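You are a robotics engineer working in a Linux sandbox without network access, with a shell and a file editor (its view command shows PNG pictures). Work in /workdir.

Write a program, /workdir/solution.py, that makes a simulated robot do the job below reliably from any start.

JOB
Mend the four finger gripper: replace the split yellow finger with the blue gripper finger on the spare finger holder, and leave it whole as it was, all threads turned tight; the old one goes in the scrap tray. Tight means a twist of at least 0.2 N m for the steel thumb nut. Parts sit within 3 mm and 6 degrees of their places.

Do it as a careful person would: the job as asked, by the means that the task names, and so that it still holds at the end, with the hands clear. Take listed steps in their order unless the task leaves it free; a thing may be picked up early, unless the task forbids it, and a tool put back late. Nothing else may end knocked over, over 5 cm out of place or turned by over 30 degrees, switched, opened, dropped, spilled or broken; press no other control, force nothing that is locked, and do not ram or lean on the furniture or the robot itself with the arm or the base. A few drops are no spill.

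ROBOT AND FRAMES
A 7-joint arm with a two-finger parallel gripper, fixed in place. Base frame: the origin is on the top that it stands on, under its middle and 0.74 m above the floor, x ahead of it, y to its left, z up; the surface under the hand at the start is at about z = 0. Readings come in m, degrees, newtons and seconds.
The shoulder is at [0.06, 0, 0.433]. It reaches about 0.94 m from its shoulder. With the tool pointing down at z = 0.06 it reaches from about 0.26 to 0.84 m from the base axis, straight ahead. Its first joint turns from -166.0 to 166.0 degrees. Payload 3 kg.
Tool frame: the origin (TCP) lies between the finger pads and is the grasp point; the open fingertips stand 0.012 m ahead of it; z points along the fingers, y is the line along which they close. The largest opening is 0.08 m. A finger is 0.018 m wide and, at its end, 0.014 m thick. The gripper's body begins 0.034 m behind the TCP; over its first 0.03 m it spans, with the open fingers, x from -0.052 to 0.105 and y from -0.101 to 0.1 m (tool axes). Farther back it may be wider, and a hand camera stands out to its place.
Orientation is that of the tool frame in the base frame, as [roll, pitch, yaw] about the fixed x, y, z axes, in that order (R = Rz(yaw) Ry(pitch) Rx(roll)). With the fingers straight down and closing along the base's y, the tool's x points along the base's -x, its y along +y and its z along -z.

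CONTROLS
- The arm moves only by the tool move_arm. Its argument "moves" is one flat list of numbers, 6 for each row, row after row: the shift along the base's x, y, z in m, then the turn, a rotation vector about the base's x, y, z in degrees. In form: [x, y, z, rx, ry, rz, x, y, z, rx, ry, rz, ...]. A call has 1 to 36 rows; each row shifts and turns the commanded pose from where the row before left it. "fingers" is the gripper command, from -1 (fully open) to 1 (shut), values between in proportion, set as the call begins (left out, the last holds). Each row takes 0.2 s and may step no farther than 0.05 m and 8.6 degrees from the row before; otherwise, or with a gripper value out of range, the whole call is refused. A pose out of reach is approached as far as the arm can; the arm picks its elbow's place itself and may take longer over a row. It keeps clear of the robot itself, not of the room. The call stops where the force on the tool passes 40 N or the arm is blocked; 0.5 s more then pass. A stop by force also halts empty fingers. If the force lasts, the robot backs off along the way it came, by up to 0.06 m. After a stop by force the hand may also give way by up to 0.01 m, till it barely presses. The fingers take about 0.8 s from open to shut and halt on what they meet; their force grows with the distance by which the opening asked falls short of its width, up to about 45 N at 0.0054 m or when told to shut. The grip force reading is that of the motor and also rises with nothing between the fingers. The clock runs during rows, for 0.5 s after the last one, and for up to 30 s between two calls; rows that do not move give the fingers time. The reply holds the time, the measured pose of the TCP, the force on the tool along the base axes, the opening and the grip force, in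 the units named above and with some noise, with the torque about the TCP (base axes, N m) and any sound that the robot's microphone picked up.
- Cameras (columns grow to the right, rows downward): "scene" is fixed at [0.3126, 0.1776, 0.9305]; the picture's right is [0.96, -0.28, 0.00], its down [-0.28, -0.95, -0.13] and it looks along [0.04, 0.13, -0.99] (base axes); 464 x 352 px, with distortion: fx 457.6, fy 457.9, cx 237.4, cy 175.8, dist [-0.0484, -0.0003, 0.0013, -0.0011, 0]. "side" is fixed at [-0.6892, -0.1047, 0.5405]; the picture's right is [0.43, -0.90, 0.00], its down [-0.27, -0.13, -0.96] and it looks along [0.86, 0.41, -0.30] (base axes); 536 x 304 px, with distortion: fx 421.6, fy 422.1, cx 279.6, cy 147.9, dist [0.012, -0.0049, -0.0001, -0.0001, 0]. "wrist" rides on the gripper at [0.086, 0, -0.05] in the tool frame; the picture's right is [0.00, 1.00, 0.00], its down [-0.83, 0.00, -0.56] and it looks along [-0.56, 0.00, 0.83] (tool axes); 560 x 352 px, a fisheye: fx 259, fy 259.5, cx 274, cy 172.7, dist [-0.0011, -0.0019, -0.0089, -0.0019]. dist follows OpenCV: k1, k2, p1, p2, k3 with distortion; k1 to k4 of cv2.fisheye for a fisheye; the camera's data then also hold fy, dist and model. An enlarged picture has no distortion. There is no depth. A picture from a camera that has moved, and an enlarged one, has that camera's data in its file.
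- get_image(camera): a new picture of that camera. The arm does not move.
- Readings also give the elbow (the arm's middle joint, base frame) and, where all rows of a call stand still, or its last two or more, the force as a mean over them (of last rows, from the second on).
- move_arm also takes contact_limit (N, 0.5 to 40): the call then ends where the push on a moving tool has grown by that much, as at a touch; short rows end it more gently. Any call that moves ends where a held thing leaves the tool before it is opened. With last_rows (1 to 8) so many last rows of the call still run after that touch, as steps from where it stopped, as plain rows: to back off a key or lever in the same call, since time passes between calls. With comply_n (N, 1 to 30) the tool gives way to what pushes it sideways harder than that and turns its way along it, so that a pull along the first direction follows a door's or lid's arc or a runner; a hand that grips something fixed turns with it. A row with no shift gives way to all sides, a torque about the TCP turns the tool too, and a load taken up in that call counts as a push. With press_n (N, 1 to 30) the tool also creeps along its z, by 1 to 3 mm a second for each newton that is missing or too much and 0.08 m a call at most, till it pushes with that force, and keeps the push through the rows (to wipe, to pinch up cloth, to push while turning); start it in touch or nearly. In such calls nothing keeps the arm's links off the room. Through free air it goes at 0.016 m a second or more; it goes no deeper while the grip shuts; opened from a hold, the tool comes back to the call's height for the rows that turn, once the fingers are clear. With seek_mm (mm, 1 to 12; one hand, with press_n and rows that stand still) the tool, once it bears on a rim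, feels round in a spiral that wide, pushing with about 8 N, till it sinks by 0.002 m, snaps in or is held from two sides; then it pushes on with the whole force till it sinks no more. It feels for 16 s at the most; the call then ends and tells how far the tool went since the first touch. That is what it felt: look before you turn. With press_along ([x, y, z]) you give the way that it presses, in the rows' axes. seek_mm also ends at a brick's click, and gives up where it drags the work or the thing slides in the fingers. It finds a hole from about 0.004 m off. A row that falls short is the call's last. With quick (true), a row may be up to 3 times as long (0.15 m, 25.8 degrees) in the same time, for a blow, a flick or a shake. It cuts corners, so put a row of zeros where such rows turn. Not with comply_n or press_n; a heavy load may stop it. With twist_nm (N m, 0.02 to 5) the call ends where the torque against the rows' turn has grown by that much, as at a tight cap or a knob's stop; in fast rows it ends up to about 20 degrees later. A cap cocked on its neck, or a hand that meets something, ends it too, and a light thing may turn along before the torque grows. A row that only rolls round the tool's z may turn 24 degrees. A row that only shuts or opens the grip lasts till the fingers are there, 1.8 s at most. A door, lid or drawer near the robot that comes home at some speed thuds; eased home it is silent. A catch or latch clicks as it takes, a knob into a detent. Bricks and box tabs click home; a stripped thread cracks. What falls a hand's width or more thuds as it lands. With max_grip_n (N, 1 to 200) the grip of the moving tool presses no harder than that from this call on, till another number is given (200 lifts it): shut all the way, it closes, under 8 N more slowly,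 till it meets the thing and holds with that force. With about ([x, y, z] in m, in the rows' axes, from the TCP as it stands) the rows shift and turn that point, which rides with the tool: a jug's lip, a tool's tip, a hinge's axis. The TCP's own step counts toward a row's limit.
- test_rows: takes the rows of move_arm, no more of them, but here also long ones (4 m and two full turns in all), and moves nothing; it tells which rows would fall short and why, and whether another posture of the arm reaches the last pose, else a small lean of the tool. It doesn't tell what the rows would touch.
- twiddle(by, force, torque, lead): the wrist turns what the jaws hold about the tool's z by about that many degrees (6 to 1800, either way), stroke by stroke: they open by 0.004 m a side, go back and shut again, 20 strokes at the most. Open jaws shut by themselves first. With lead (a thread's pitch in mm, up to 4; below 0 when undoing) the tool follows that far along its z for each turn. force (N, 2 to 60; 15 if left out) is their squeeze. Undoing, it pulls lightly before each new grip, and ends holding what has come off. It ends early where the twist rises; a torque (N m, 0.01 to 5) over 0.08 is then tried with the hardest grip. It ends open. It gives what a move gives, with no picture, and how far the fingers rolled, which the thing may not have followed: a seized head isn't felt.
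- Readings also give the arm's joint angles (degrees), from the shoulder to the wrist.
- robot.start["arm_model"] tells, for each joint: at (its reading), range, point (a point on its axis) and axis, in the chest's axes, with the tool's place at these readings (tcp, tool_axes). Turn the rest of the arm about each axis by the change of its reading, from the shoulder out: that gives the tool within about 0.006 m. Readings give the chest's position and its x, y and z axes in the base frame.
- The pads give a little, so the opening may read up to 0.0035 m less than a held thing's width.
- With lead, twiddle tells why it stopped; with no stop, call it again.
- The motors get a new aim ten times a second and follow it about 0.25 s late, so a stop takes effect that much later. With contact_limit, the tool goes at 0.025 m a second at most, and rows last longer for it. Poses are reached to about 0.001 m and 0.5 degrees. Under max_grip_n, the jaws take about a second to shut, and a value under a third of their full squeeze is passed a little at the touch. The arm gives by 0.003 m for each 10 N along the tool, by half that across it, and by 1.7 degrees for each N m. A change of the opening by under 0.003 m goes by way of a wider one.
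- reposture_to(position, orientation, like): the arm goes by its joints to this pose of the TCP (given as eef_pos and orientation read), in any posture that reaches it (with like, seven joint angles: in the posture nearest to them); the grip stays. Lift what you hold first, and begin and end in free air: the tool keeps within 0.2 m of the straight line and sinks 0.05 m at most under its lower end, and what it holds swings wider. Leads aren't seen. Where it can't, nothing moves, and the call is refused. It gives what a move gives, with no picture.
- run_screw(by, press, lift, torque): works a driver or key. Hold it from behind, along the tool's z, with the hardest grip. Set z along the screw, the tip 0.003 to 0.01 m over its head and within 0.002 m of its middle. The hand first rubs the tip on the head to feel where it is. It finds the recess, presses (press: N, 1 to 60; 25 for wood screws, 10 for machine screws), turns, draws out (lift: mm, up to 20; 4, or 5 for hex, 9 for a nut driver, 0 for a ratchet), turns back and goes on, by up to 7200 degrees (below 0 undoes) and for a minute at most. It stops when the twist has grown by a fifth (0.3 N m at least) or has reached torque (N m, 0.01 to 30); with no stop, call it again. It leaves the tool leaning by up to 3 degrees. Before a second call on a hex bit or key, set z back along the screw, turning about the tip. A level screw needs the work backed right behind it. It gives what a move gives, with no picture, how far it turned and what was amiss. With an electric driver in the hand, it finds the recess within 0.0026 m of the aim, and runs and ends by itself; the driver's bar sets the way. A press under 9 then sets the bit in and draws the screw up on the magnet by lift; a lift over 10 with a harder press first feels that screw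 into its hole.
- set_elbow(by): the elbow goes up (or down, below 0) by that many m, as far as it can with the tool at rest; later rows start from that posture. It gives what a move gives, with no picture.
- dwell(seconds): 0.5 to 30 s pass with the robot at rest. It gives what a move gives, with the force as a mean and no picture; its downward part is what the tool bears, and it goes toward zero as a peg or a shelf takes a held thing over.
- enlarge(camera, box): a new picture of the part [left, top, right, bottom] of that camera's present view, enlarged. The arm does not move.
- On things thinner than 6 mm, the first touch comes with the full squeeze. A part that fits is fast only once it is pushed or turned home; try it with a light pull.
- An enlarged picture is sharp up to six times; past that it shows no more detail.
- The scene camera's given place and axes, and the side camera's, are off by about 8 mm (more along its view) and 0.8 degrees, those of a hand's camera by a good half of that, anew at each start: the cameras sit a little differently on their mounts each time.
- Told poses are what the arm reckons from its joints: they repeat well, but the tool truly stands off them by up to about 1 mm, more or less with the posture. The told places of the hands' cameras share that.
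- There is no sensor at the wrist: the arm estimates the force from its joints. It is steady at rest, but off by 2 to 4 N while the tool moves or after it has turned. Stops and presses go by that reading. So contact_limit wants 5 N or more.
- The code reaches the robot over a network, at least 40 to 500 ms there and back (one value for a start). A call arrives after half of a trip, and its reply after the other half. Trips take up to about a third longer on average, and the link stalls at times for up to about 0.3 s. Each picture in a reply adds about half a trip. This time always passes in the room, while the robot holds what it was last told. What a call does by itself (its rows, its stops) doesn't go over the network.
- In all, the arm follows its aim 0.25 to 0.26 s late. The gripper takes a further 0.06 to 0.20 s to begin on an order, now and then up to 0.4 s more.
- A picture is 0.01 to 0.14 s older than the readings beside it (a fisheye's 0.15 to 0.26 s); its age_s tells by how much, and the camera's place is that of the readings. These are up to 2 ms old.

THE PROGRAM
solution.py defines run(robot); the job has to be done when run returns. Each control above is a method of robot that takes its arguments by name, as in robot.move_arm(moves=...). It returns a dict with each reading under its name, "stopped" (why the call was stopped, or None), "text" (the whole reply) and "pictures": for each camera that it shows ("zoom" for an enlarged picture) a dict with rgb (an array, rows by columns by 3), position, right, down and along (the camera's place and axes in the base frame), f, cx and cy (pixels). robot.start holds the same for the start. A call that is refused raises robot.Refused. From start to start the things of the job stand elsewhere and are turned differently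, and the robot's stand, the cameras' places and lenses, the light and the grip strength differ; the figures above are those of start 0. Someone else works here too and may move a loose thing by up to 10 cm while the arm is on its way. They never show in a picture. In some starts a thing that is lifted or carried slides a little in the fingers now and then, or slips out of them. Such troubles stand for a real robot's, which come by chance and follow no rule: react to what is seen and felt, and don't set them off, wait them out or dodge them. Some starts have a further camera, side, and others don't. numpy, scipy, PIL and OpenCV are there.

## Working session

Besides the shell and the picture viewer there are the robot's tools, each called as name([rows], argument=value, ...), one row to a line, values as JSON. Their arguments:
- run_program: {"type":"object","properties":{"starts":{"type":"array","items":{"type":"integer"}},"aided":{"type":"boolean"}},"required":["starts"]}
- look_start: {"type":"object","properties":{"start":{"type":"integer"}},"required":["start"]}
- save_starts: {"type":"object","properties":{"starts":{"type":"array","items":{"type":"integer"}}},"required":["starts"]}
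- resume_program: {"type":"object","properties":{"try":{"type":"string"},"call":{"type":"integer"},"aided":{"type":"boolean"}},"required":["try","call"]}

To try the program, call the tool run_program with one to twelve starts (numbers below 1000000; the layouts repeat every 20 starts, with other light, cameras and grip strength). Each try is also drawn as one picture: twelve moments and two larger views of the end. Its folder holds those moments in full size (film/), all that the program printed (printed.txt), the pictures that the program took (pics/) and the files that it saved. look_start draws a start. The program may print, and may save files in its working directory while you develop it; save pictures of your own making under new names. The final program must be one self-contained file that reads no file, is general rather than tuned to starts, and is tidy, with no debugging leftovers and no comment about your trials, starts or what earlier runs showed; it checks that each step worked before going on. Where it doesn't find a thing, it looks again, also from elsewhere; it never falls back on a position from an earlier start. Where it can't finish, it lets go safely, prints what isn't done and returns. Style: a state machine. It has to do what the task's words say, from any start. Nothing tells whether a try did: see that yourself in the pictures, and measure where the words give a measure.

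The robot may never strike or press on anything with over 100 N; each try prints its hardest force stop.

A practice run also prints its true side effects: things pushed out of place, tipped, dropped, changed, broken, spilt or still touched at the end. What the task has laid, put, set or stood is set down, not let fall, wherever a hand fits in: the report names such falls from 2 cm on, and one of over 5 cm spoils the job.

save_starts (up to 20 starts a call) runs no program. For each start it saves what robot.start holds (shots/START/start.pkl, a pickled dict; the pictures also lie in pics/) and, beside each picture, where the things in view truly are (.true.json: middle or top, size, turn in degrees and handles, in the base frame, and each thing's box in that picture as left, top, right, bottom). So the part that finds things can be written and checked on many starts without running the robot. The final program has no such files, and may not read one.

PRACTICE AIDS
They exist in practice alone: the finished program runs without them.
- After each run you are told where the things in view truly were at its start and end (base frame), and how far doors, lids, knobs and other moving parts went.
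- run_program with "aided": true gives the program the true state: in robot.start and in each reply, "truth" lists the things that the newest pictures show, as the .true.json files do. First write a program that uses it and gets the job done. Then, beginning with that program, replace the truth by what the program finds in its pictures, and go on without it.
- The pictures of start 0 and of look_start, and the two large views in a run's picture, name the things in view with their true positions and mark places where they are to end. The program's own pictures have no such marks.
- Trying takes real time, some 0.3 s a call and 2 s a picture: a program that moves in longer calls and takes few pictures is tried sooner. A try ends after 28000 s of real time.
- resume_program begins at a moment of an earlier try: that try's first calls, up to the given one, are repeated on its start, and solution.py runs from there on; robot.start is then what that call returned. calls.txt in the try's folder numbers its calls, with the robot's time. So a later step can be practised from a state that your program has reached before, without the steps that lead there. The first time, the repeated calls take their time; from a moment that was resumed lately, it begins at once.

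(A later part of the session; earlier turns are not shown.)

```bash
cd /workdir; cat src/60_pilot.py src/70_plans.py
```

```text
# ---------------------------------------------------------------- finding ways

SHOULDER = np.array([0.06, 0.0])
POST = np.array([-0.17, 0.175])
HIGH = 0.34       # the hand is above everything on the bench
LOW = 0.115       # the hand and its load are above any loose part
DROOP = 0.25      # slope by which a held part may sag in the jaws
EASE = 6.0        # degrees that a joint keeps from its limits


def arc(start, goal, spin, bulge):
    """Poses from start to goal that go round the robot, turning by a further `spin` degrees and bulging to the left."""
    first, last = (complex(*(end[:2, 3] - SHOULDER)) for end in (start, goal))
    turn = difference(start, goal)[1]
    count = int(max(np.hypot(apart(start, goal), 2 * bulge) / 0.013, np.linalg.norm(turn + spin * UP) / 6)) + 1
    steps = []
    for share in np.arange(count + 1) / count:
        point = first * (last / first) ** np.sin(share * np.pi / 2) ** 2
        point += 1j * np.exp(1j * np.angle(last - first)) * bulge * np.sin(share * np.pi)
        step = yawed(spin * share) @ pose(turn=turn * share) @ start
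        step[:2, 3] = SHOULDER + (point.real, point.imag)
        steps.append(step)
    return steps


class Pilot:
    """Knows what stands on the bench, and takes the hand from place to place clear of it."""

    def __init__(self, arm, start):
        self.arm, self.model = arm, Kinematics(start)
        self.fixtures, self.parts = [(STAND, SAME)], []
        self.leaflet = None
        self.held, self.grasp = None, None      # the part in the jaws and its pose in the tool frame

    def things(self, *but):
        known = [part for part in self.parts if (part.mounted or not part.lost) and part is not self.held and part not in but]
        return self.fixtures + [(part.shape, part.place) for part in known]

    def missing(self):
        return [part for part in self.parts if part.lost and part is not self.held]

    def gap(self, points, *but):
        """Distance from the points to the nearest thing, up to 3 cm."""
        things = self.things(*but) + ([] if self.leaflet is None else [(LEAFLET, self.leaflet)])
        return min(shape.gap(apply(inverse(place), points)) for shape, place in things)

    def hand(self, tool, opening):
        """Points on the palm and on the jaws."""
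        return apply(tool, PALM.cloud(0.007)), np.vstack([apply(place, JAW.cloud(0.004)) for _, place in jaws(tool, opening)])

    def tightness(self, tool, opening, *but):
        """From 0 to 1, how tight the room is for the hand to come straight down to this pose; None if there is none."""
        palm, tips = self.hand(tool, opening)
        least = palm[:, 2].min()
        if tips[:, 2].min() < 0.0005:
            return None
        for rise in (0, 0.015, 0.03, 0.05, 0.07, 0.09, 0.12):
            least = min(least, self.gap(palm + rise * UP, *but))
            if least < (0.0002 if self.held else 0.0015) or self.gap(tips + (rise + 0.002) * UP, *but) < 0.002:
                return None
        return max(0.0, 1 - least / 0.02) ** 2

    def is_free(self, tool, load, *but):
        """Whether the hand may pass here with its load, a part and its pose in the tool frame."""
        points = self.hand(tool, 0.05 if load else self.arm.opening + 0.02)
        if load:
            cloud = apply(tool @ load[1], load[0].shape.cloud(0.005))
            slope = 0.8 if load[0].lost else DROOP
            points += (cloud - slope * np.linalg.norm(cloud[:, :2] - tool[:2, 3], axis=1, keepdims=True) * UP,)
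            but += (load[0],)
        points = np.vstack(points)
        return points[:, 2].min() > (HIGH - 0.045 if self.leaflet is None else LOW) and self.gap(points, *but) > 0.011

    @property
    def load(self):
        return self.held and (self.held, self.grasp)

    def routes(self, start, goal, load):
        """Free ways, the lowest first: straight up or down, across or round what is between, and straight to the goal.

        After them come those on which the hand turns the long way round.
        """
        turn = difference(start, goal)[1][2]
        for spin in (0, -360 * np.sign(turn))[:1 + (abs(turn) > 60)]:
            arcs = {bulge: arc(start, goal, spin, bulge) for bulge in (0, 0.1, -0.1)[:3 if apart(start, goal) > 0.1 else 1]}
            for z, bulge in product(np.arange(min(start[2, 3], goal[2, 3]), HIGH + 0.1, 0.012), list(arcs)):
                steps = [at_height(step, z) for step in arcs.get(bulge, ())]
                if steps and all(self.is_free(step, load) for first in (3, 1, 2, 0) for step in steps[first::4]):
                    del arcs[bulge]
                    yield [steps[0], *steps, steps[-1], goal]

    def link_room(self, joints):
        """The room that elbow, forearm and wrist have, on the scale of EASE."""
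        balls = self.model.links(joints)
        gaps = [balls[..., 2] - 0.03, np.linalg.norm(balls[..., :2] - POST, axis=2) - 0.025]
        if self.leaflet is not None:
            _, y, z = np.moveaxis(apply(inverse(self.leaflet), balls), -1, 0)
            gaps += [y + 0.19, 0.84 * y + 0.54 * z]
        for shape, place in self.things():
            if shape in (FINGER, STAND):
                local = apply(inverse(place), balls)
                gaps.append(np.linalg.norm(local - np.clip(local, *shape.extent), axis=2))
        return 400 * (np.min(gaps, (0, 2)) - LINK)

    def ease(self, joints, poses):
        """For each posture, how well it keeps from limits, sudden swings and things while the tool follows the poses."""
        ease = np.full(len(joints), 99.0)
        for step in along(poses, 0.02, 6.5):
            if not (ease > 0).any():
                break
            moved, reached = self.model.solve(joints, step, 3)
            ease = np.minimum.reduce([ease, self.model.margin(moved), np.where(reached, 99, -99),
                                      25 - np.abs(moved - joints).max(1), self.link_room(moved)])
            joints = moved
        return ease

    def direct_way(self, goal, onward):
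        """A way to the goal, from which the arm can go on through `onward`, without a change of posture."""
        tool, joints = self.arm.tool, self.arm.joints[None]
        needed = np.clip(self.ease(joints, [tool, tool])[0] - 1, 0, EASE / 2 if self.held else EASE)
        return next((way for way in self.routes(tool, goal, self.load) if self.ease(joints, [tool, *way, *onward])[0] > needed), None)

    def can_swing(self, start, end, sag=0.0):
        """Whether arm and hand stay free as the joints go straight from start to end, also if the hand sags."""
        line = np.linspace(start, end, int(np.abs(end - start).max() / 6) + 12)
        room, tools = self.link_room(line), self.model.forward(line[1:-1])[0]
        return room.min() > min(0, room[0] - 1) and all(self.is_free(raised(tool, -sag), self.load) for tool in tools)

    def risen(self, joints):
        """How far the hand can easily go straight up from this posture while it is among things, and the posture then."""
        tool, best = self.model.tool_at(joints), (0.0, joints)
        for rise in np.arange(0.01, min(0.055, HIGH - 0.1 - tool[2, 3]), 0.01):
            if self.ease(joints[None], [tool, raised(tool, rise)])[0] < EASE / 2:
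                break
            best = rise, self.model.solve(joints[None], raised(tool, rise), 5)[0][0]
        return best

    def lifted(self, joints):
        """A posture near this one, and freely reached from it, that has the hand high up. None if there is none."""
        here = self.model.tool_at(joints)[:3, 3]
        if here[2] > HIGH - 0.02:
            return joints
        tries = np.random.default_rng(0).normal(joints, (8, 25, 8, 15, 8, 20, 1), (3000, 7))
        tries = tries[(self.model.margin(tries) > EASE) & (self.link_room(tries) > EASE)]
        early, end = (self.model.forward(joints + share * (tries - joints))[0][:, :3, 3] - here for share in (0.3, 1.0))
        order = np.argsort(8 * np.linalg.norm(early[:, :2], axis=1) + np.linalg.norm(end, axis=1) + 0.001 * np.linalg.norm(tries - joints, axis=1))
        return next((high for high in tries[order][here[2] + end[order, 2] > HIGH - 0.015][:30] if self.can_swing(joints, high)), None)

    def postures_for(self, goal, onward):
        """Postures at the goal from which the arm can go on through `onward`, the best first."""
        postures = self.model.postures(goal)
        ease = self.ease(postures, [goal, goal, *onward])
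        order = np.argsort(0.01 * np.abs(postures - self.arm.joints).max(1) + 0.05 * np.abs(postures[:, 2]) - np.minimum(ease, 18))
        return postures[order][ease[order] > EASE]

    def swing_to(self, joints):
        """Takes the joints straight to this posture, in steps too short for a detour. False if one is refused."""
        widest = np.abs(joints - self.arm.joints).max()
        steps = np.linspace(self.arm.joints, joints, int(widest / 15) + 2)[1:]
        return widest < 5 or all(self.arm.reposture(self.model.tool_at(step), step) for step in steps)

    def change_posture(self, goal, onward):
        """Goes to the goal by the joints, over two high postures, into one that suits `onward`. False if there is none."""
        arm = self.arm
        for joints in self.postures_for(goal, onward)[:20]:
            if not self.is_free(arm.tool, self.load):
                arm.follow(next(self.routes(arm.tool, arm.tool, self.load), [arm.tool])[:1])
            (rise, start), (_, end) = self.risen(arm.joints), self.risen(joints)
            top, over = self.lifted(start), self.lifted(end)
            if top is not None and over is not None and self.can_swing(top, over, 0.04):
                arm.follow([raised(arm.tool, rise)])
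                if all(map(self.swing_to, (top, over, end))):
                    arm.follow([at_height(goal, arm.tool[2, 3]), goal])
                    return True
        return False

    def go(self, choices):
        """Goes to the first of the choices (cost, goal, onward poses, ...) that the arm can manage, and returns that choice.

        A change of posture counts as a further cost, a high one with a part in the jaws: from up there it would fall far.
        """
        def ways(cost, *rest):
            return [(cost + extra, extra, (cost, *rest)) for extra in (0.0, 5.0 if self.held else 0.6)]

        for _, reposture, choice in in_order(choices, ways):
            if reposture:
                if self.change_posture(*choice[1:3]):
                    return choice
            elif way := self.direct_way(*choice[1:3]):
                self.arm.follow(way)
                return choice
        raise Trouble("the arm has no way to get there")

    def go_to_see(self, point, distance, leans, earlier=(), thing=None):
        """Takes the camera to where it has a clear view of the point, from another side than in the earlier views."""
        choices = []
        target = point + 0.012 * np.vstack([np.eye(3), -np.eye(3)[:2]])
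        present = heading(self.arm.tool[:3, 0])
        for turn, lean in product((0, 35, -35, 70, -70, 105, -105, 140, -140, 180), leans):
            for further in np.arange(0, 0.3, 0.025):
                tool = self.arm.facing(point, present + turn, lean, distance + further)
                if self.is_free(tool, self.load):
                    view = View(self.arm.wrist_picture, tool @ self.arm.mount)
                    screens = self.things(thing) + ([(self.held.shape, tool @ self.grasp)] if self.held else [])
                    likeness = max([unit(point - view.eye) @ unit(point - other.eye) for other in earlier], default=0)
                    cost = 2 * view.hidden(target, screens, 0).mean() + 8 * max(0, likeness - 0.8) + abs(turn) / 200 + 5 * further
                    choices.append((cost, tool, ()))
                    break
        self.go(sorted(choices, key=HEAD))


# ---------------------------------------------------------------- choosing grips and places

SLACK = 0.014     # by how much the jaws open wider than a part
SWEEP = 34.0      # degrees that the hand turns a nut to either side


def tip_depth(lean):
    """How far the jaws reach below the grasp point."""
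    return 0.012 * np.cos(np.radians(lean)) + 0.009 * abs(np.sin(np.radians(lean)))


class Planner:
    """Lists ways to grip a part and to put it down, each with a cost, the cheapest first."""

    def __init__(self, pilot, eyes, tray):
        self.pilot, self.eyes, self.tray = pilot, eyes, tray
        self.kept = None        # place on the table that is kept free for the plate

    def keep_room_for(self, plate):
        for _, tool, width in self.grips(plate, False):
            grasp = inverse(tool) @ plate.place
            for _, place in islice(self.on_table(plate, tool, grasp, width), 20):
                put = place @ inverse(grasp)
                if len(self.pilot.postures_for(raised(put, 0.12), [put])):
                    self.kept = place
                    return

    def inward(self, part):
        """The hand's yaw at a stud: with the camera over the gripper, the palm leans clear of its fingers."""
        return heading(self.eyes.base[:3, 3] - part.seat[:3, 3])

    def above(self, tool, load, least):
        """The pose over `tool`, at least `least` higher, at which hand and load are above all loose parts."""
        lowest = min(points[:, 2].min() for points in self.pilot.hand(tool, 0))
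        if load:
            sag = DROOP * apart(tool, tool @ load[1]) * 1.5
            least, lowest = least + sag, min(lowest, load[0].shape.bottom(tool @ load[1]) - sag)
        return raised(tool, max(least, LOW + 0.004 - lowest))

    def sweep(self, part, tool):
        """The poses that the hand goes through if it turns the part here."""
        at_stud = part.kind is THUMB_NUT and apart(tool, part.seat) < 0.015
        return [tool, spun(tool, SWEEP), spun(tool, -SWEEP), tool] if at_stud else [tool]

    def tightness(self, part, tool, width, *but):
        """The tightest of the hand's poses when it works on the part here; None if there is no room."""
        if part is self.pilot.held:
            tool = raised(tool, 0.003)      # if it has slid in the jaws, they may touch down just before it does
        tight = self.pilot.tightness(tool, width + SLACK, *but)
        for step in along(self.sweep(part, tool)[:3], 1, 5) if tight is not None else ():
            if self.pilot.gap(self.pilot.hand(step, 0)[0], *but) < 0.0035:
                return None
        return tight

    def grips(self, part, to_turn_over):
        """Cost, tool pose and width of each free grip on the part."""
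        place, options = part.place, []
        cloud = apply(place, part.shape.cloud(0.005))
        usual = self.inward(part) if part.round else heading(SHOULDER - place[:2, 3])
        for point, closing, width, cost in part.kind.holds:
            centre = apply(place, point)
            bottom = cloud[np.linalg.norm(cloud[:, :2] - centre[:2], axis=1) < 0.02, 2].min()
            if closing is None and abs(place[2, 2]) > 0.8:
                yaws = usual + np.arange(0, 360, 180 if part.mounted else 7.5)
            else:
                line = unit(np.cross(place[:3, 2], UP)) if closing is None else place[:3, :3] @ closing
                yaws = heading(line) + np.array((90, -90) if abs(line[2]) < 0.4 else ())
            leans = (-26, -15, 35, 46) if to_turn_over else part.kind.lean + np.arange(-50, 41, 5)
            for (column, yaw), (row, lean) in product(enumerate(yaws), enumerate(leans)):
                tool = hand_pose((*centre[:2], max(centre[2] + part.kind.rise * (not to_turn_over), bottom + 0.0012 + tip_depth(lean))), yaw, lean)
                awkward = abs(wrap(yaw - usual)) / 120 + 4 * (len(yaws) > 2 and column % 4 > 0)
                if not to_turn_over:
                    behind = (part.shape.middle(place) - centre)[:2] @ tool[:2, 0] < -0.03
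                    awkward += abs(abs(lean) - part.kind.lean) / 10 + 1.5 * (lean < 0) + 2 * behind + 4 * (row % 2)
                options.append((cost + awkward, tool, width))

        def if_free(cost, tool, width):
            tight = self.tightness(part, tool, width, part if to_turn_over else None)
            if tight is not None and len(self.pilot.postures_for(self.above(tool, None, 0.05), self.sweep(part, tool))):
                yield cost + tight, tool, width

        return in_order(sorted(options, key=HEAD), if_free)

    def with_room(self, part, grasp, width, options, gap=0.0, weight=1.0):
        """Those of the options (cost, place) at which the part keeps `gap` from other things and the hand has room."""
        def if_free(cost, place):
            if not gap or self.pilot.gap(apply(raised(place, 0.005), part.shape.cloud(0.005)), part) >= gap:
                if (tight := self.tightness(part, place @ inverse(grasp), width, part)) is not None:
                    yield cost + weight * tight, place

        return in_order(sorted(options, key=HEAD), if_free)

    def on_seat(self, part, tool, grasp, width):
        if tilt_of(tool @ grasp) > 30:
            return []
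        options = [(0.0, part.seat)]
        if part.round:
            turn = self.inward(part) - heading((part.seat @ inverse(grasp))[:3, 0])
            options = [(extra / 180, spun(part.seat, turn + extra)) for extra in (0, 180)]
        return self.with_room(part, grasp, width, options)

    def in_tray(self, part, tool, grasp, width):
        options, held = [], tool @ grasp
        for spin in range(-180, 180, 30):
            place = spun(levelled(held) if tilt_of(held) < 30 else held, spin)
            place = pose(self.tray.place[:3, 3] - part.shape.middle(place)) @ place
            options.append((abs(spin) / 90, raised(place, TRAY_FLOOR - part.shape.bottom(place))))
        return self.with_room(part, grasp, width, options, 0.004)

    def on_table(self, part, tool, grasp, width):
        """Places on the bare table near by. A part that lies wrongly comes to rest one quarter turn nearer to upright."""
        held = tool @ grasp
        rest = self.turned_over(part, tool, grasp, width) if tilt_of(held) > 30 else levelled(held)
        if rest is None:
            return []
        if tilt_of(held) <= 30:
            rest = raised(rest, -part.shape.bottom(rest))
        steps = np.arange(-0.4, 0.41, 0.02)
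        spots = apply(self.eyes.base, [(x, y, 0) for x in steps for y in steps]) * (1, 1, 0)
        costs = 7 * np.linalg.norm(spots[:, :2] - held[:2, 3], axis=1)
        costs += 12 * np.maximum(0, 0.12 - np.linalg.norm(spots - self.tray.place[:3, 3], axis=1))
        if part.shape is FINGER:
            costs += 30 * np.maximum(0, 0.18 - np.linalg.norm(spots - self.eyes.base[:3, 3], axis=1))
        if part.kind is not RETAINER:
            costs += 8 * np.maximum(0, apply(inverse(self.pilot.leaflet), spots)[:, 1] - 0.12)      # away from the table's edge
            if self.kept is not None:
                beside = (np.abs(apply(inverse(self.kept), spots)[:, :2]) - (0.102, 0.045)).max(1)
                costs += np.interp(beside, (0.035, 0.04, 0.1), (5, 1, 0))
        options = []
        for spin in (0, 30, -30, 60, -60, 90, -90):
            place = pose((*-rest[:2, 3], 0)) @ spun(rest, spin)
            room = self.eyes.map.room(apply(place, part.shape.vertices[::3]) + spots[:, None]).min(1)
            reach = np.linalg.norm(spots[:, :2] + (place @ inverse(grasp))[:2, 3] - SHOULDER, axis=1)
            total = costs + abs(spin) / 90 + 30 * np.maximum(0, 0.05 - room) + 15 * np.maximum(0, np.abs(reach - 0.5) - 0.12)
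            options += [(total[i], pose(spots[i]) @ place) for i in np.flatnonzero((room > 0.012) & (np.abs(reach - 0.52) < 0.24))]
        return self.with_room(part, grasp, width, options, 0.02 if part.kind is RETAINER else 0.029, weight=6.0)

    def turned_over(self, part, tool, grasp, width):
        """The pose just over the table from which the part, let go, settles a quarter turn nearer to upright."""
        wanted = 90 if tilt_of(tool @ grasp) > 135 else 0
        lean = np.degrees(np.arctan2(tool[2, 0], -tool[2, 2]))
        options = []
        for new_lean in range(-60, 81, 2):
            turned = tool @ pose(turn=(0, new_lean - lean, 0))
            short = abs(tilt_of(turned @ grasp) - wanted)
            palm, tips = self.pilot.hand(turned, width + SLACK)
            bottom = part.shape.bottom(turned @ grasp)
            floor = min(bottom, palm[:, 2].min() - 0.0035, tips[:, 2].min() - 0.001)
            if short < (3 if part.shape is FINGER else 20 if wanted == 0 else 14) and bottom - floor < 0.007:
                options.append((short + 1500 * (bottom - floor), raised(turned @ grasp, -floor)))
        return min(options, key=HEAD, default=(0, None))[1]
```

```bash
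cd /workdir; cat src/80_job.py
```

```text
# ---------------------------------------------------------------- the job

THREAD = 0.0075                     # length over which a nut runs on its stud
LEAD = 0.00125 * 2 * SWEEP / 360    # how far it runs in one stroke
STEP = 0.005                        # how far a part slides in its guides between two looks
NUDGES = [(0, 0), (0, 0.0008), (0, -0.0008), (0.0008, 0), (-0.0008, 0), (0, 0), *circle(0.0014, count=8), *circle(0.0023, count=12)]
GENTLE = 20.0                       # N with which the jaws meet a nut that cannot give way
TRIES = 40                          # searches for and grips on one part
TWIST = 0.45                        # N m; the reading is rough, so this is well over the 0.2 N m that are asked


class Job:
    """The state machine. Each state is a method that returns the next one."""

    def __init__(self, robot):
        self.arm = Arm(robot)
        self.pilot = Pilot(self.arm, robot.start)
        self.eyes = Eyes(self.arm, self.pilot)
        self.tray = Part("scrap tray", SCRAP_TRAY, lost=True)
        self.planner = Planner(self.pilot, self.eyes, self.tray)
        self.parts, self.views = [], []     # the gripper's parts in the order of assembly; wide views not yet out of date
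        self.scrap = self.due = self.part = self.width = self.target = None
        self.setbacks = 0
        self.shaken = self.inspected = False    # since the last inspection: something has fallen; nothing has been touched

    def run(self, state):
        while state:
            try:
                state = state()
            except Exception as trouble:
                print(f"{state.__name__}: {trouble}")
                if isinstance(trouble, Slipped):
                    self.forget_held()
                    self.shaken = True
                self.setbacks += 1
                state = None if state == self.give_up else self.recover if self.setbacks < 25 else self.give_up

    def done(self, part):
        if part.lost or part is self.pilot.held:
            return False
        if part is self.scrap:
            inside = apply(inverse(self.tray.place) @ part.place, part.shape.vertices)
            return (np.abs(inside[:, :2]) < (0.074, 0.054)).all() and inside[:, 2].min() < 0.01
        return part.seated and (part.tight or part.kind is not THUMB_NUT)

    def blinded(self):
        """The plate, when it is held, covers the camera's view."""
        return self.pilot.held is not None and self.pilot.held.kind is RETAINER

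    def forget_held(self):
        if part := self.pilot.held:
            part.place, part.lost, self.pilot.held = self.arm.tool @ self.pilot.grasp, True, None

    def landings(self, part, tool, grasp, width):
        """Cost and pose of the places where the part could go next, and the state that puts it there."""
        home = []
        if part is self.scrap:
            home = [(cost, place, self.set_down) for cost, place in self.planner.in_tray(part, tool, grasp, width)]
        elif part is self.due and not part.lost:
            home = [(cost, place, self.insert) for cost, place in self.planner.on_seat(part, tool, grasp, width)]
        yield from home
        yield from ((cost + 6 * (part is self.due), place, self.set_down) for cost, place in self.planner.on_table(part, tool, grasp, width))

    def errands(self, cost, tool, width):
        """The cheapest places to put the part from this grip. It costs more to leave that open."""
        grasp = inverse(tool) @ self.part.place
        landings = list(islice(self.landings(self.part, tool, grasp, width), 3))
        return [(cost + extra, tool, grasp, width, place) for extra, place, *_ in landings + [(first[0] + 3, None) for first in landings[:1]]]

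    def plans(self, cost, tool, grasp, width, place):
        """Choices for the pilot that begin with this grip on the part, and from which the arm can go straight on to the place."""
        part, planner = self.part, self.planner
        here, ways = [*planner.sweep(part, tool), self.over(part, part.place, grasp)], [[]]
        if place is not None:
            routes = self.pilot.routes(here[-1], self.over(part, place, grasp), (part, grasp))
            ways = [way + planner.sweep(part, place @ inverse(grasp)) for way in routes]
        return [(cost + 0.3 * rank, planner.above(tool, None, 0.05), here + way, grasp, width) for rank, way in enumerate(ways)]

    def over(self, part, place, grasp):
        """The tool's pose at which the part, so gripped, is free above the place."""
        return self.planner.above(place @ inverse(grasp), (part, grasp), self.headroom(part, place) + 0.005)

    def headroom(self, part, place):
        """How far the part has to rise from this place to be free."""
        over_seat = apart(place, part.seat) < 0.015 and place[2, 3] > 0.05
        return max(0.015, part.seat[2, 3] + part.kind.entry + 0.012 - place[2, 3]) if over_seat else 0.015

    # States

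    def survey(self):
        """Finds the gripper, the leaflet behind it and the bare table."""
        self.pilot.fixtures, self.pilot.parts, self.pilot.leaflet = [(STAND, SAME)], [], None
        base, split, view = self.eyes.find_base()
        self.views = self.eyes.map_bench(base, view)
        near, far = sorted(STUDS, key=lambda stud: np.linalg.norm(apply(base, (*stud, 0))[:2] - SHOULDER))
        self.scrap = Part("split yellow finger", YELLOW_FINGER, 0, slot_pose(split))
        spare = Part("spare blue finger", BLUE_FINGER, 0, slot_pose(split), lost=True)
        parts = [self.scrap, spare, *(Part("blue finger", BLUE_FINGER, 0, slot_pose(slot)) for slot in SLOTS if slot != split),
                 Part("retainer plate", RETAINER, 1, pose((0, 0, PLATE_Z))),
                 Part("far spacer", RED_SPACER, 2, pose((*far, SPACER_Z))), Part("near spacer", RED_SPACER, 2, pose((*near, SPACER_Z))),
                 Part("near thumb nut", THUMB_NUT, 3, pose((*near, NUT_Z)), threaded=True),
                 Part("far thumb nut", THUMB_NUT, 3, pose((*far, NUT_Z)), threaded=True)]
        group = [(BODY, SAME)] + [(part.shape, part.seat) for part in parts if part is not spare]
        self.pilot.fixtures = [(STAND, SAME)] + [(shape, base @ place) for shape, place in group]
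        self.eyes.calibrate(base, group)
        base = self.eyes.base
        for part in parts:
            part.seat = base @ part.seat
            part.place = None if part.lost else part.seat.copy()
        self.pilot.fixtures = [(STAND, SAME), (BODY, base)] + [(STUD, base @ pose((*stud, 0))) for stud in STUDS]
        self.parts, self.pilot.parts = parts, [self.tray, *parts]
        return self.choose

    def choose(self):
        """Decides what comes next: the lowest part that is not in order, or first whatever holds it down."""
        if self.pilot.missing() and not self.blinded():
            return self.search
        self.views = []
        if self.planner.kept is None:
            self.planner.keep_room_for(next(part for part in self.parts if part.kind is RETAINER))
        self.due = next((part for part in self.parts if not self.done(part)), None)
        if self.pilot.held:
            return self.carry
        if self.shaken or self.due is None:
            return self.finish if self.inspected and not self.shaken else self.inspect
        self.inspected = False
        covered = self.due.mounted or self.due is not self.scrap
        self.part = next((part for part in self.parts[::-1] if covered and part.layer > self.due.layer and part.mounted), self.due)
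        self.part.tries += 1
        return self.reach if self.part.tries < TRIES else self.give_up

    def search(self):
        """Looks for a lost part, first where it was and then all round."""
        part = self.pilot.missing()[0]
        part.tries += 1
        centre = (self.eyes.base if part.place is None else part.place)[:3, 3]
        tour, tried = [], []
        for radius, count, turn in ((0.2, 6, 0), (0.33, 8, -60)):
            tour += [(centre, turn), (centre, 60), *((apply(self.eyes.base, (*offset, 0)), turn) for offset in circle(radius, count=count))]
        for stop in [*self.views, *tour] if part.tries < TRIES else ():
            view = stop if isinstance(stop, View) else self.eyes.overview(*stop)
            points = ([part.shape.middle(part.seat)] if part.mounted else []) + self.eyes.sightings(view, part)[:3]
            for point in points:
                if sum(np.linalg.norm(point - other) < 0.02 for other in tried) < 3:
                    tried.append(point)
                    if self.eyes.examine(part, point):
                        return self.choose
        print(f"The {part.name} is nowhere to be found.")
        return self.give_up

    def reach(self):
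        """Takes the open jaws round the part, by a grip from which it can also be put where it has to go."""
        part = self.part
        grips = self.planner.grips(part, tilt_of(part.place) > 30 and part is not self.scrap)
        *_, grasp, self.width = self.pilot.go(in_order(in_order(islice(grips, 40), self.errands), self.plans))
        self.arm.spread(self.width + SLACK)
        if not self.eyes.watch(self.arm.look()):
            return self.choose
        for _ in range(1 if part.mounted else 2):       # a loose part may be moved until the last moment
            if not self.eyes.confirm(part):
                return self.choose
            tool = self.gripping(part, grasp)
            self.arm.follow([at_height(tool, self.arm.tool[2, 3]), raised(tool, 0.032)])
        if not self.arm.feel(tool[2, 3], 0.003):
            part.lost = True
            raise Trouble(f"the jaws met something on their way round the {part.name}")
        if part.kind is THUMB_NUT and part.mounted and part is self.due and not part.tight:
            return self.tighten
        return self.loosen if part.threaded else self.lift

    def gripping(self, part, grasp):
        """The tool's pose for the grip on the part as it is now seen, with the jaws' closing line level."""
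        tool, hover = part.place @ inverse(grasp), self.arm.aim
        turn = 0 if part.round and abs(part.place[2, 2]) > 0.8 else wrap(heading(tool[:3, 1]) - heading(hover[:3, 1]))
        return pose(tool[:3, 3] - hover[:3, 3]) @ spun(hover, turn)

    def stroke(self, middle, way, **limits):
        """Turns the nut by one stroke, anticlockwise for way 1. True if a limit ended the stroke."""
        self.arm.move(spun(middle, -way * SWEEP), wait=1, fingers=1 - (self.width + 0.009) / 0.04)
        self.arm.move(wait=1, fingers=1.0, max_grip_n=GENTLE)
        stopped = self.arm.move(spun(middle, way * SWEEP), wait=1, max_grip_n=self.part.kind.squeeze, **limits)
        if abs(self.arm.opening - self.width) > 0.004:
            self.part.lost = True
            raise Trouble(f"the {self.part.name} is not between the jaws")
        return stopped

    def cramped(self, middle):
        """Whether the arm's posture, which creeps from stroke to stroke, leaves too little room for another."""
        return self.pilot.ease(self.arm.joints[None], [self.arm.tool, *self.planner.sweep(self.part, middle)])[0] < 1

    def follows_pull(self):
        """Whether the gripped nut follows a light pull. If it doesn't, the hand lets up again."""
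        start, z = self.arm.aim, self.arm.tool[2, 3]
        self.arm.move(raised(start, 0.0025), raised(start, 0.0025))
        if self.arm.tool[2, 3] - z > 0.0015:
            return True
        self.arm.move(start)
        return False

    def loosen(self):
        """Undoes a nut until it comes off the end of its stud."""
        nut, middle, start = self.part, self.arm.aim, self.part.place
        nut.tight, left = False, nut.seat[2, 3] + THREAD - start[2, 3]
        for rise in np.arange(1, 70) * LEAD:
            self.stroke(raised(middle, min(rise, left)), 1)
            nut.place = raised(start, min(rise, left))
            if rise > left - 0.0005 and self.follows_pull():
                nut.threaded, nut.place = False, raised(start, self.arm.tool[2, 3] - middle[2, 3])
                return self.lift
            if self.cramped(middle):
                return self.release
        nut.lost = True
        raise Trouble(f"the {nut.name} does not come loose")

    def lift(self):
        """Grips the part and draws it straight up until it is free."""
        part, arm = self.part, self.arm
        arm.shut(part.kind.squeeze)
        if abs(arm.opening - self.width) > 0.004:
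            part.lost = True
            raise Trouble(f"the {part.name} is not between the jaws")
        gripped, seated = arm.tool, part.seated
        self.pilot.held, self.pilot.grasp = part, inverse(gripped) @ part.place
        top = part.place[2, 3] + self.headroom(part, part.place)
        if part.kind is RETAINER and part.mounted:
            freed = self.slide(at_height(levelled(part.place), part.seat[2, 3]), top - part.seat[2, 3], 2 * STEP)
        else:
            freed = arm.feel(gripped[2, 3] + top - part.place[2, 3], 0.004, limit=10)
        if not freed:
            arm.feel(gripped[2, 3], 0.002)
            part.threaded = part.kind is THUMB_NUT and part.mounted
            self.forget_held()
            raise Trouble(f"the {part.name} does not come free")
        if part.kind is RETAINER and seated:
            self.pilot.grasp = self.eyes.locate_in_hand(self.eyes.look_at_hand())
            offset = apply(gripped @ self.pilot.grasp @ inverse(part.seat), gripped[:3, 3]) - gripped[:3, 3]
            part.seat[:2, 3] += np.clip(offset[:2] / 2, -0.0007, 0.0007)
        return self.carry

    def carry(self):
        """Takes the held part over its next place, and checks that all is as expected there."""
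        part, arm, grasp = self.pilot.held, self.arm, self.pilot.grasp
        *_, self.target, state = self.pilot.go((cost, self.over(part, place, grasp), self.planner.sweep(part, place @ inverse(grasp)), place, state)
                                               for cost, place, state in islice(self.landings(part, arm.tool, grasp, self.width), 60))
        if abs(arm.opening - self.width) > 0.005:
            raise Slipped(f"the {part.name} is no longer between the jaws")
        if state == self.set_down and not self.blinded():
            if not self.eyes.watch(arm.look()) or part is self.scrap and not self.eyes.confirm(self.tray):
                return self.choose
        return state

    def set_down(self):
        """Lowers the held part until the table or the tray takes it."""
        part, arm = self.pilot.held, self.arm
        if not part.lost:
            self.pilot.grasp = self.eyes.locate_in_hand(self.eyes.look_at_hand())
        put = self.target @ inverse(self.pilot.grasp)
        hovers = part is not self.scrap and (part.shape.bottom(self.target) > 0.001 or tilt_of(self.target) > 2)
        arm.follow([at_height(put, arm.tool[2, 3]), raised(put, 0.1 if part.lost else 0.03)])
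        if arm.feel(put[2, 3] + 0.004, 0.003) and arm.feel(put[2, 3] - 0.006 * (not hovers), 0.001) and not hovers:
            raise Trouble(f"nothing takes the weight of the {part.name}")
        if arm.tool[2, 3] > put[2, 3] + (0.02 if part.lost else 0.005):
            self.eyes.map.block(part.shape.middle(self.target))
            raise Trouble(f"something is in the way of the {part.name}")
        part.place, part.lost = self.target, hovers or part.lost
        return self.release

    def slide(self, line, end, step):
        """Moves the held part, kept level, up or down to the height `end` over the pose `line`. True if it gets there.

        Where the part catches, it backs off and tries again a little to the side. The plate turns in the jaws
        before a catch can be felt, so it is looked at after each step.
        """
        part, arm, pilot = self.pilot.held, self.arm, self.pilot
        way, nudges = np.sign(step), list(NUDGES)
        height, caught_at = self.extreme(line, 1), None
        while nudges and way * (end - height) > 0:
            put = line @ inverse(pilot.grasp)
            if way < 0 and self.planner.tightness(part, put, self.width, part) is None:
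                return False
            put = pose(line[:3, :2] @ nudges[0]) @ put
            shift, turn = difference(arm.aim, raised(put, height))
            if np.linalg.norm(shift) > 0.0003 or np.linalg.norm(turn) > 0.15:
                arm.move(at_height(arm.aim, put[2, 3] + height), raised(put, height), contact_limit=15)
            free = arm.feel(put[2, 3] + height + step, abs(step) / 4 + 1e-6, 6 if way < 0 else 10)
            turned = part.kind is RETAINER and self.eyes.moved_in_hand()
            if not turned and (free or way * (arm.tool[2, 3] - put[2, 3] - end) > 0):
                height += step
                if height > part.kind.entry + 0.001:
                    arm.trim()
                if caught_at is not None and way * (height - caught_at) > 0.003:
                    line, nudges, caught_at = pose(line[:3, :2] @ nudges[0]) @ line, list(NUDGES), None
            else:
                caught_at, nudges = self.extreme(line, -way), nudges[1:]
                height = caught_at - way * 0.002
        return bool(nudges)

    def extreme(self, line, way):
        """By how much the held part's highest (way 1) or lowest point is higher than at the pose `line`."""
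        now, there = (way * apply(place, self.pilot.held.shape.vertices)[:, 2] for place in (self.arm.tool @ self.pilot.grasp, line))
        return way * (now.max() - there.max())

    def insert(self):
        """Lowers the held part to its seat, or a nut to the start of its thread."""
        part, arm = self.pilot.held, self.arm
        view = self.eyes.look_at_hand(part.seat)
        self.pilot.grasp = self.eyes.locate_in_hand(view)
        line = self.target if self.blinded() else pose(self.eyes.seat_offset(view)) @ self.target
        put, rest = line @ inverse(self.pilot.grasp), THREAD * (part.kind is THUMB_NUT)
        arm.follow([at_height(put, arm.tool[2, 3]), raised(put, part.kind.entry + 0.012)])
        if not self.slide(line, rest + 0.0028, -STEP):
            raise Trouble(f"the {part.name} does not go in")
        arm.feel(arm.tool[2, 3] - 0.006, 0.001)
        if abs(self.extreme(self.target, -1) - rest) > 0.003:
            raise Trouble(f"the {part.name} does not come to rest on its seat")
        part.place = raised(self.target, rest)
        return self.tighten if part.kind is THUMB_NUT else self.release

    def tighten(self):
        """Runs a nut down its stud, and on until it has withstood the twist three times.

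        Weak jaws slip on the nut before the full twist is reached, so less is asked with each further stroke.
        """
        nut, arm = self.part, self.arm
        middle, start, left, firm = arm.aim, nut.place, nut.place[2, 3] - nut.seat[2, 3], 0
        if self.pilot.held:
            arm.move(spun(middle, -SWEEP))
        self.pilot.held = None
        for count in range(1, int(left / LEAD) + 20):
            drop, beyond = min(count * LEAD, left), count - left / LEAD
            twist = float(np.interp(beyond, (4, 12), (TWIST, 0.3)))
            firm += self.stroke(raised(middle, -drop), -1, twist_nm=twist, swing=4.3 if beyond > -2 else 8.51) and beyond > -1
            nut.threaded, nut.place = True, raised(start, -drop)
            if count == 3 and beyond < -8 and self.follows_pull():
                nut.threaded, self.pilot.held, self.pilot.grasp = False, nut, inverse(middle) @ start
                raise Trouble(f"the {nut.name} does not take to its thread")
            if firm == 3:
                nut.place, nut.tight = nut.seat.copy(), True
                return self.release
            if count > 3 and not firm and self.cramped(middle):
                return self.release
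        nut.lost = True
        raise Trouble(f"the {nut.name} does not get tight")

    def release(self):
        """Lets go, rises and looks whether the part stands as it should."""
        part, arm = self.part, self.arm
        self.pilot.held = None
        arm.spread(self.width + SLACK)
        if not arm.feel(arm.tool[2, 3] + 0.03, 0.004, limit=8):
            raise Trouble("the hand is caught")
        arm.follow([self.planner.above(arm.tool, None, 0.03)])
        if not part.lost:
            self.eyes.confirm(part)
        return self.choose

    def recover(self):
        """Backs straight out after a setback."""
        arm = self.arm
        if not self.pilot.held:
            arm.spread(max(arm.opening, (self.width or 0) + SLACK))
        arm.feel(max(arm.tool[2, 3] + 0.01, 0.21), 0.004, limit=12)
        return self.choose if self.parts else self.survey

    def inspect(self):
        """Looks over the gripper from two sides, and into the tray."""
        views = []
        for _ in range(2):
            self.pilot.go_to_see(apply(self.eyes.base, (0, 0, 0.1)), 0.22, (10, 30), views)
            views.append(self.arm.look())
            self.eyes.watch(views[-1])
        for part in self.parts:
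            if part.mounted and not part.round:
                self.eyes.confirm(part, views)
        if self.due is None and not self.scrap.lost:
            self.pilot.go_to_see(self.scrap.shape.middle(self.scrap.place), 0.26, (10, 30), thing=self.scrap)
            self.eyes.confirm(self.tray)
            self.eyes.confirm(self.scrap)
        self.shaken, self.inspected = False, True
        return self.choose

    def finish(self):
        self.arm.follow([at_height(self.arm.tool, max(self.arm.tool[2, 3], 0.28))])
        print("Done: the spare finger is in, both nuts are tight and the split finger is in the scrap tray.")

    def give_up(self):
        """Puts down what is held, clears the hand and tells what is left."""
        arm, left = self.arm, [part.name for part in self.parts if not self.done(part)]
        print("Not done:", ", ".join(left) if left else "the last inspection" if self.parts else "the whole job")
        self.due = None
        if self.pilot.held:
            with suppress(Trouble, arm.robot.Refused):
                self.carry()
            with suppress(Trouble):
                arm.feel(0.0, 0.002)
            arm.spread(self.width + SLACK)
        arm.feel(max(arm.tool[2, 3] + 0.01, 0.28), 0.004, limit=12)


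def run(robot):
    job = Job(robot)
    job.run(job.survey)
```

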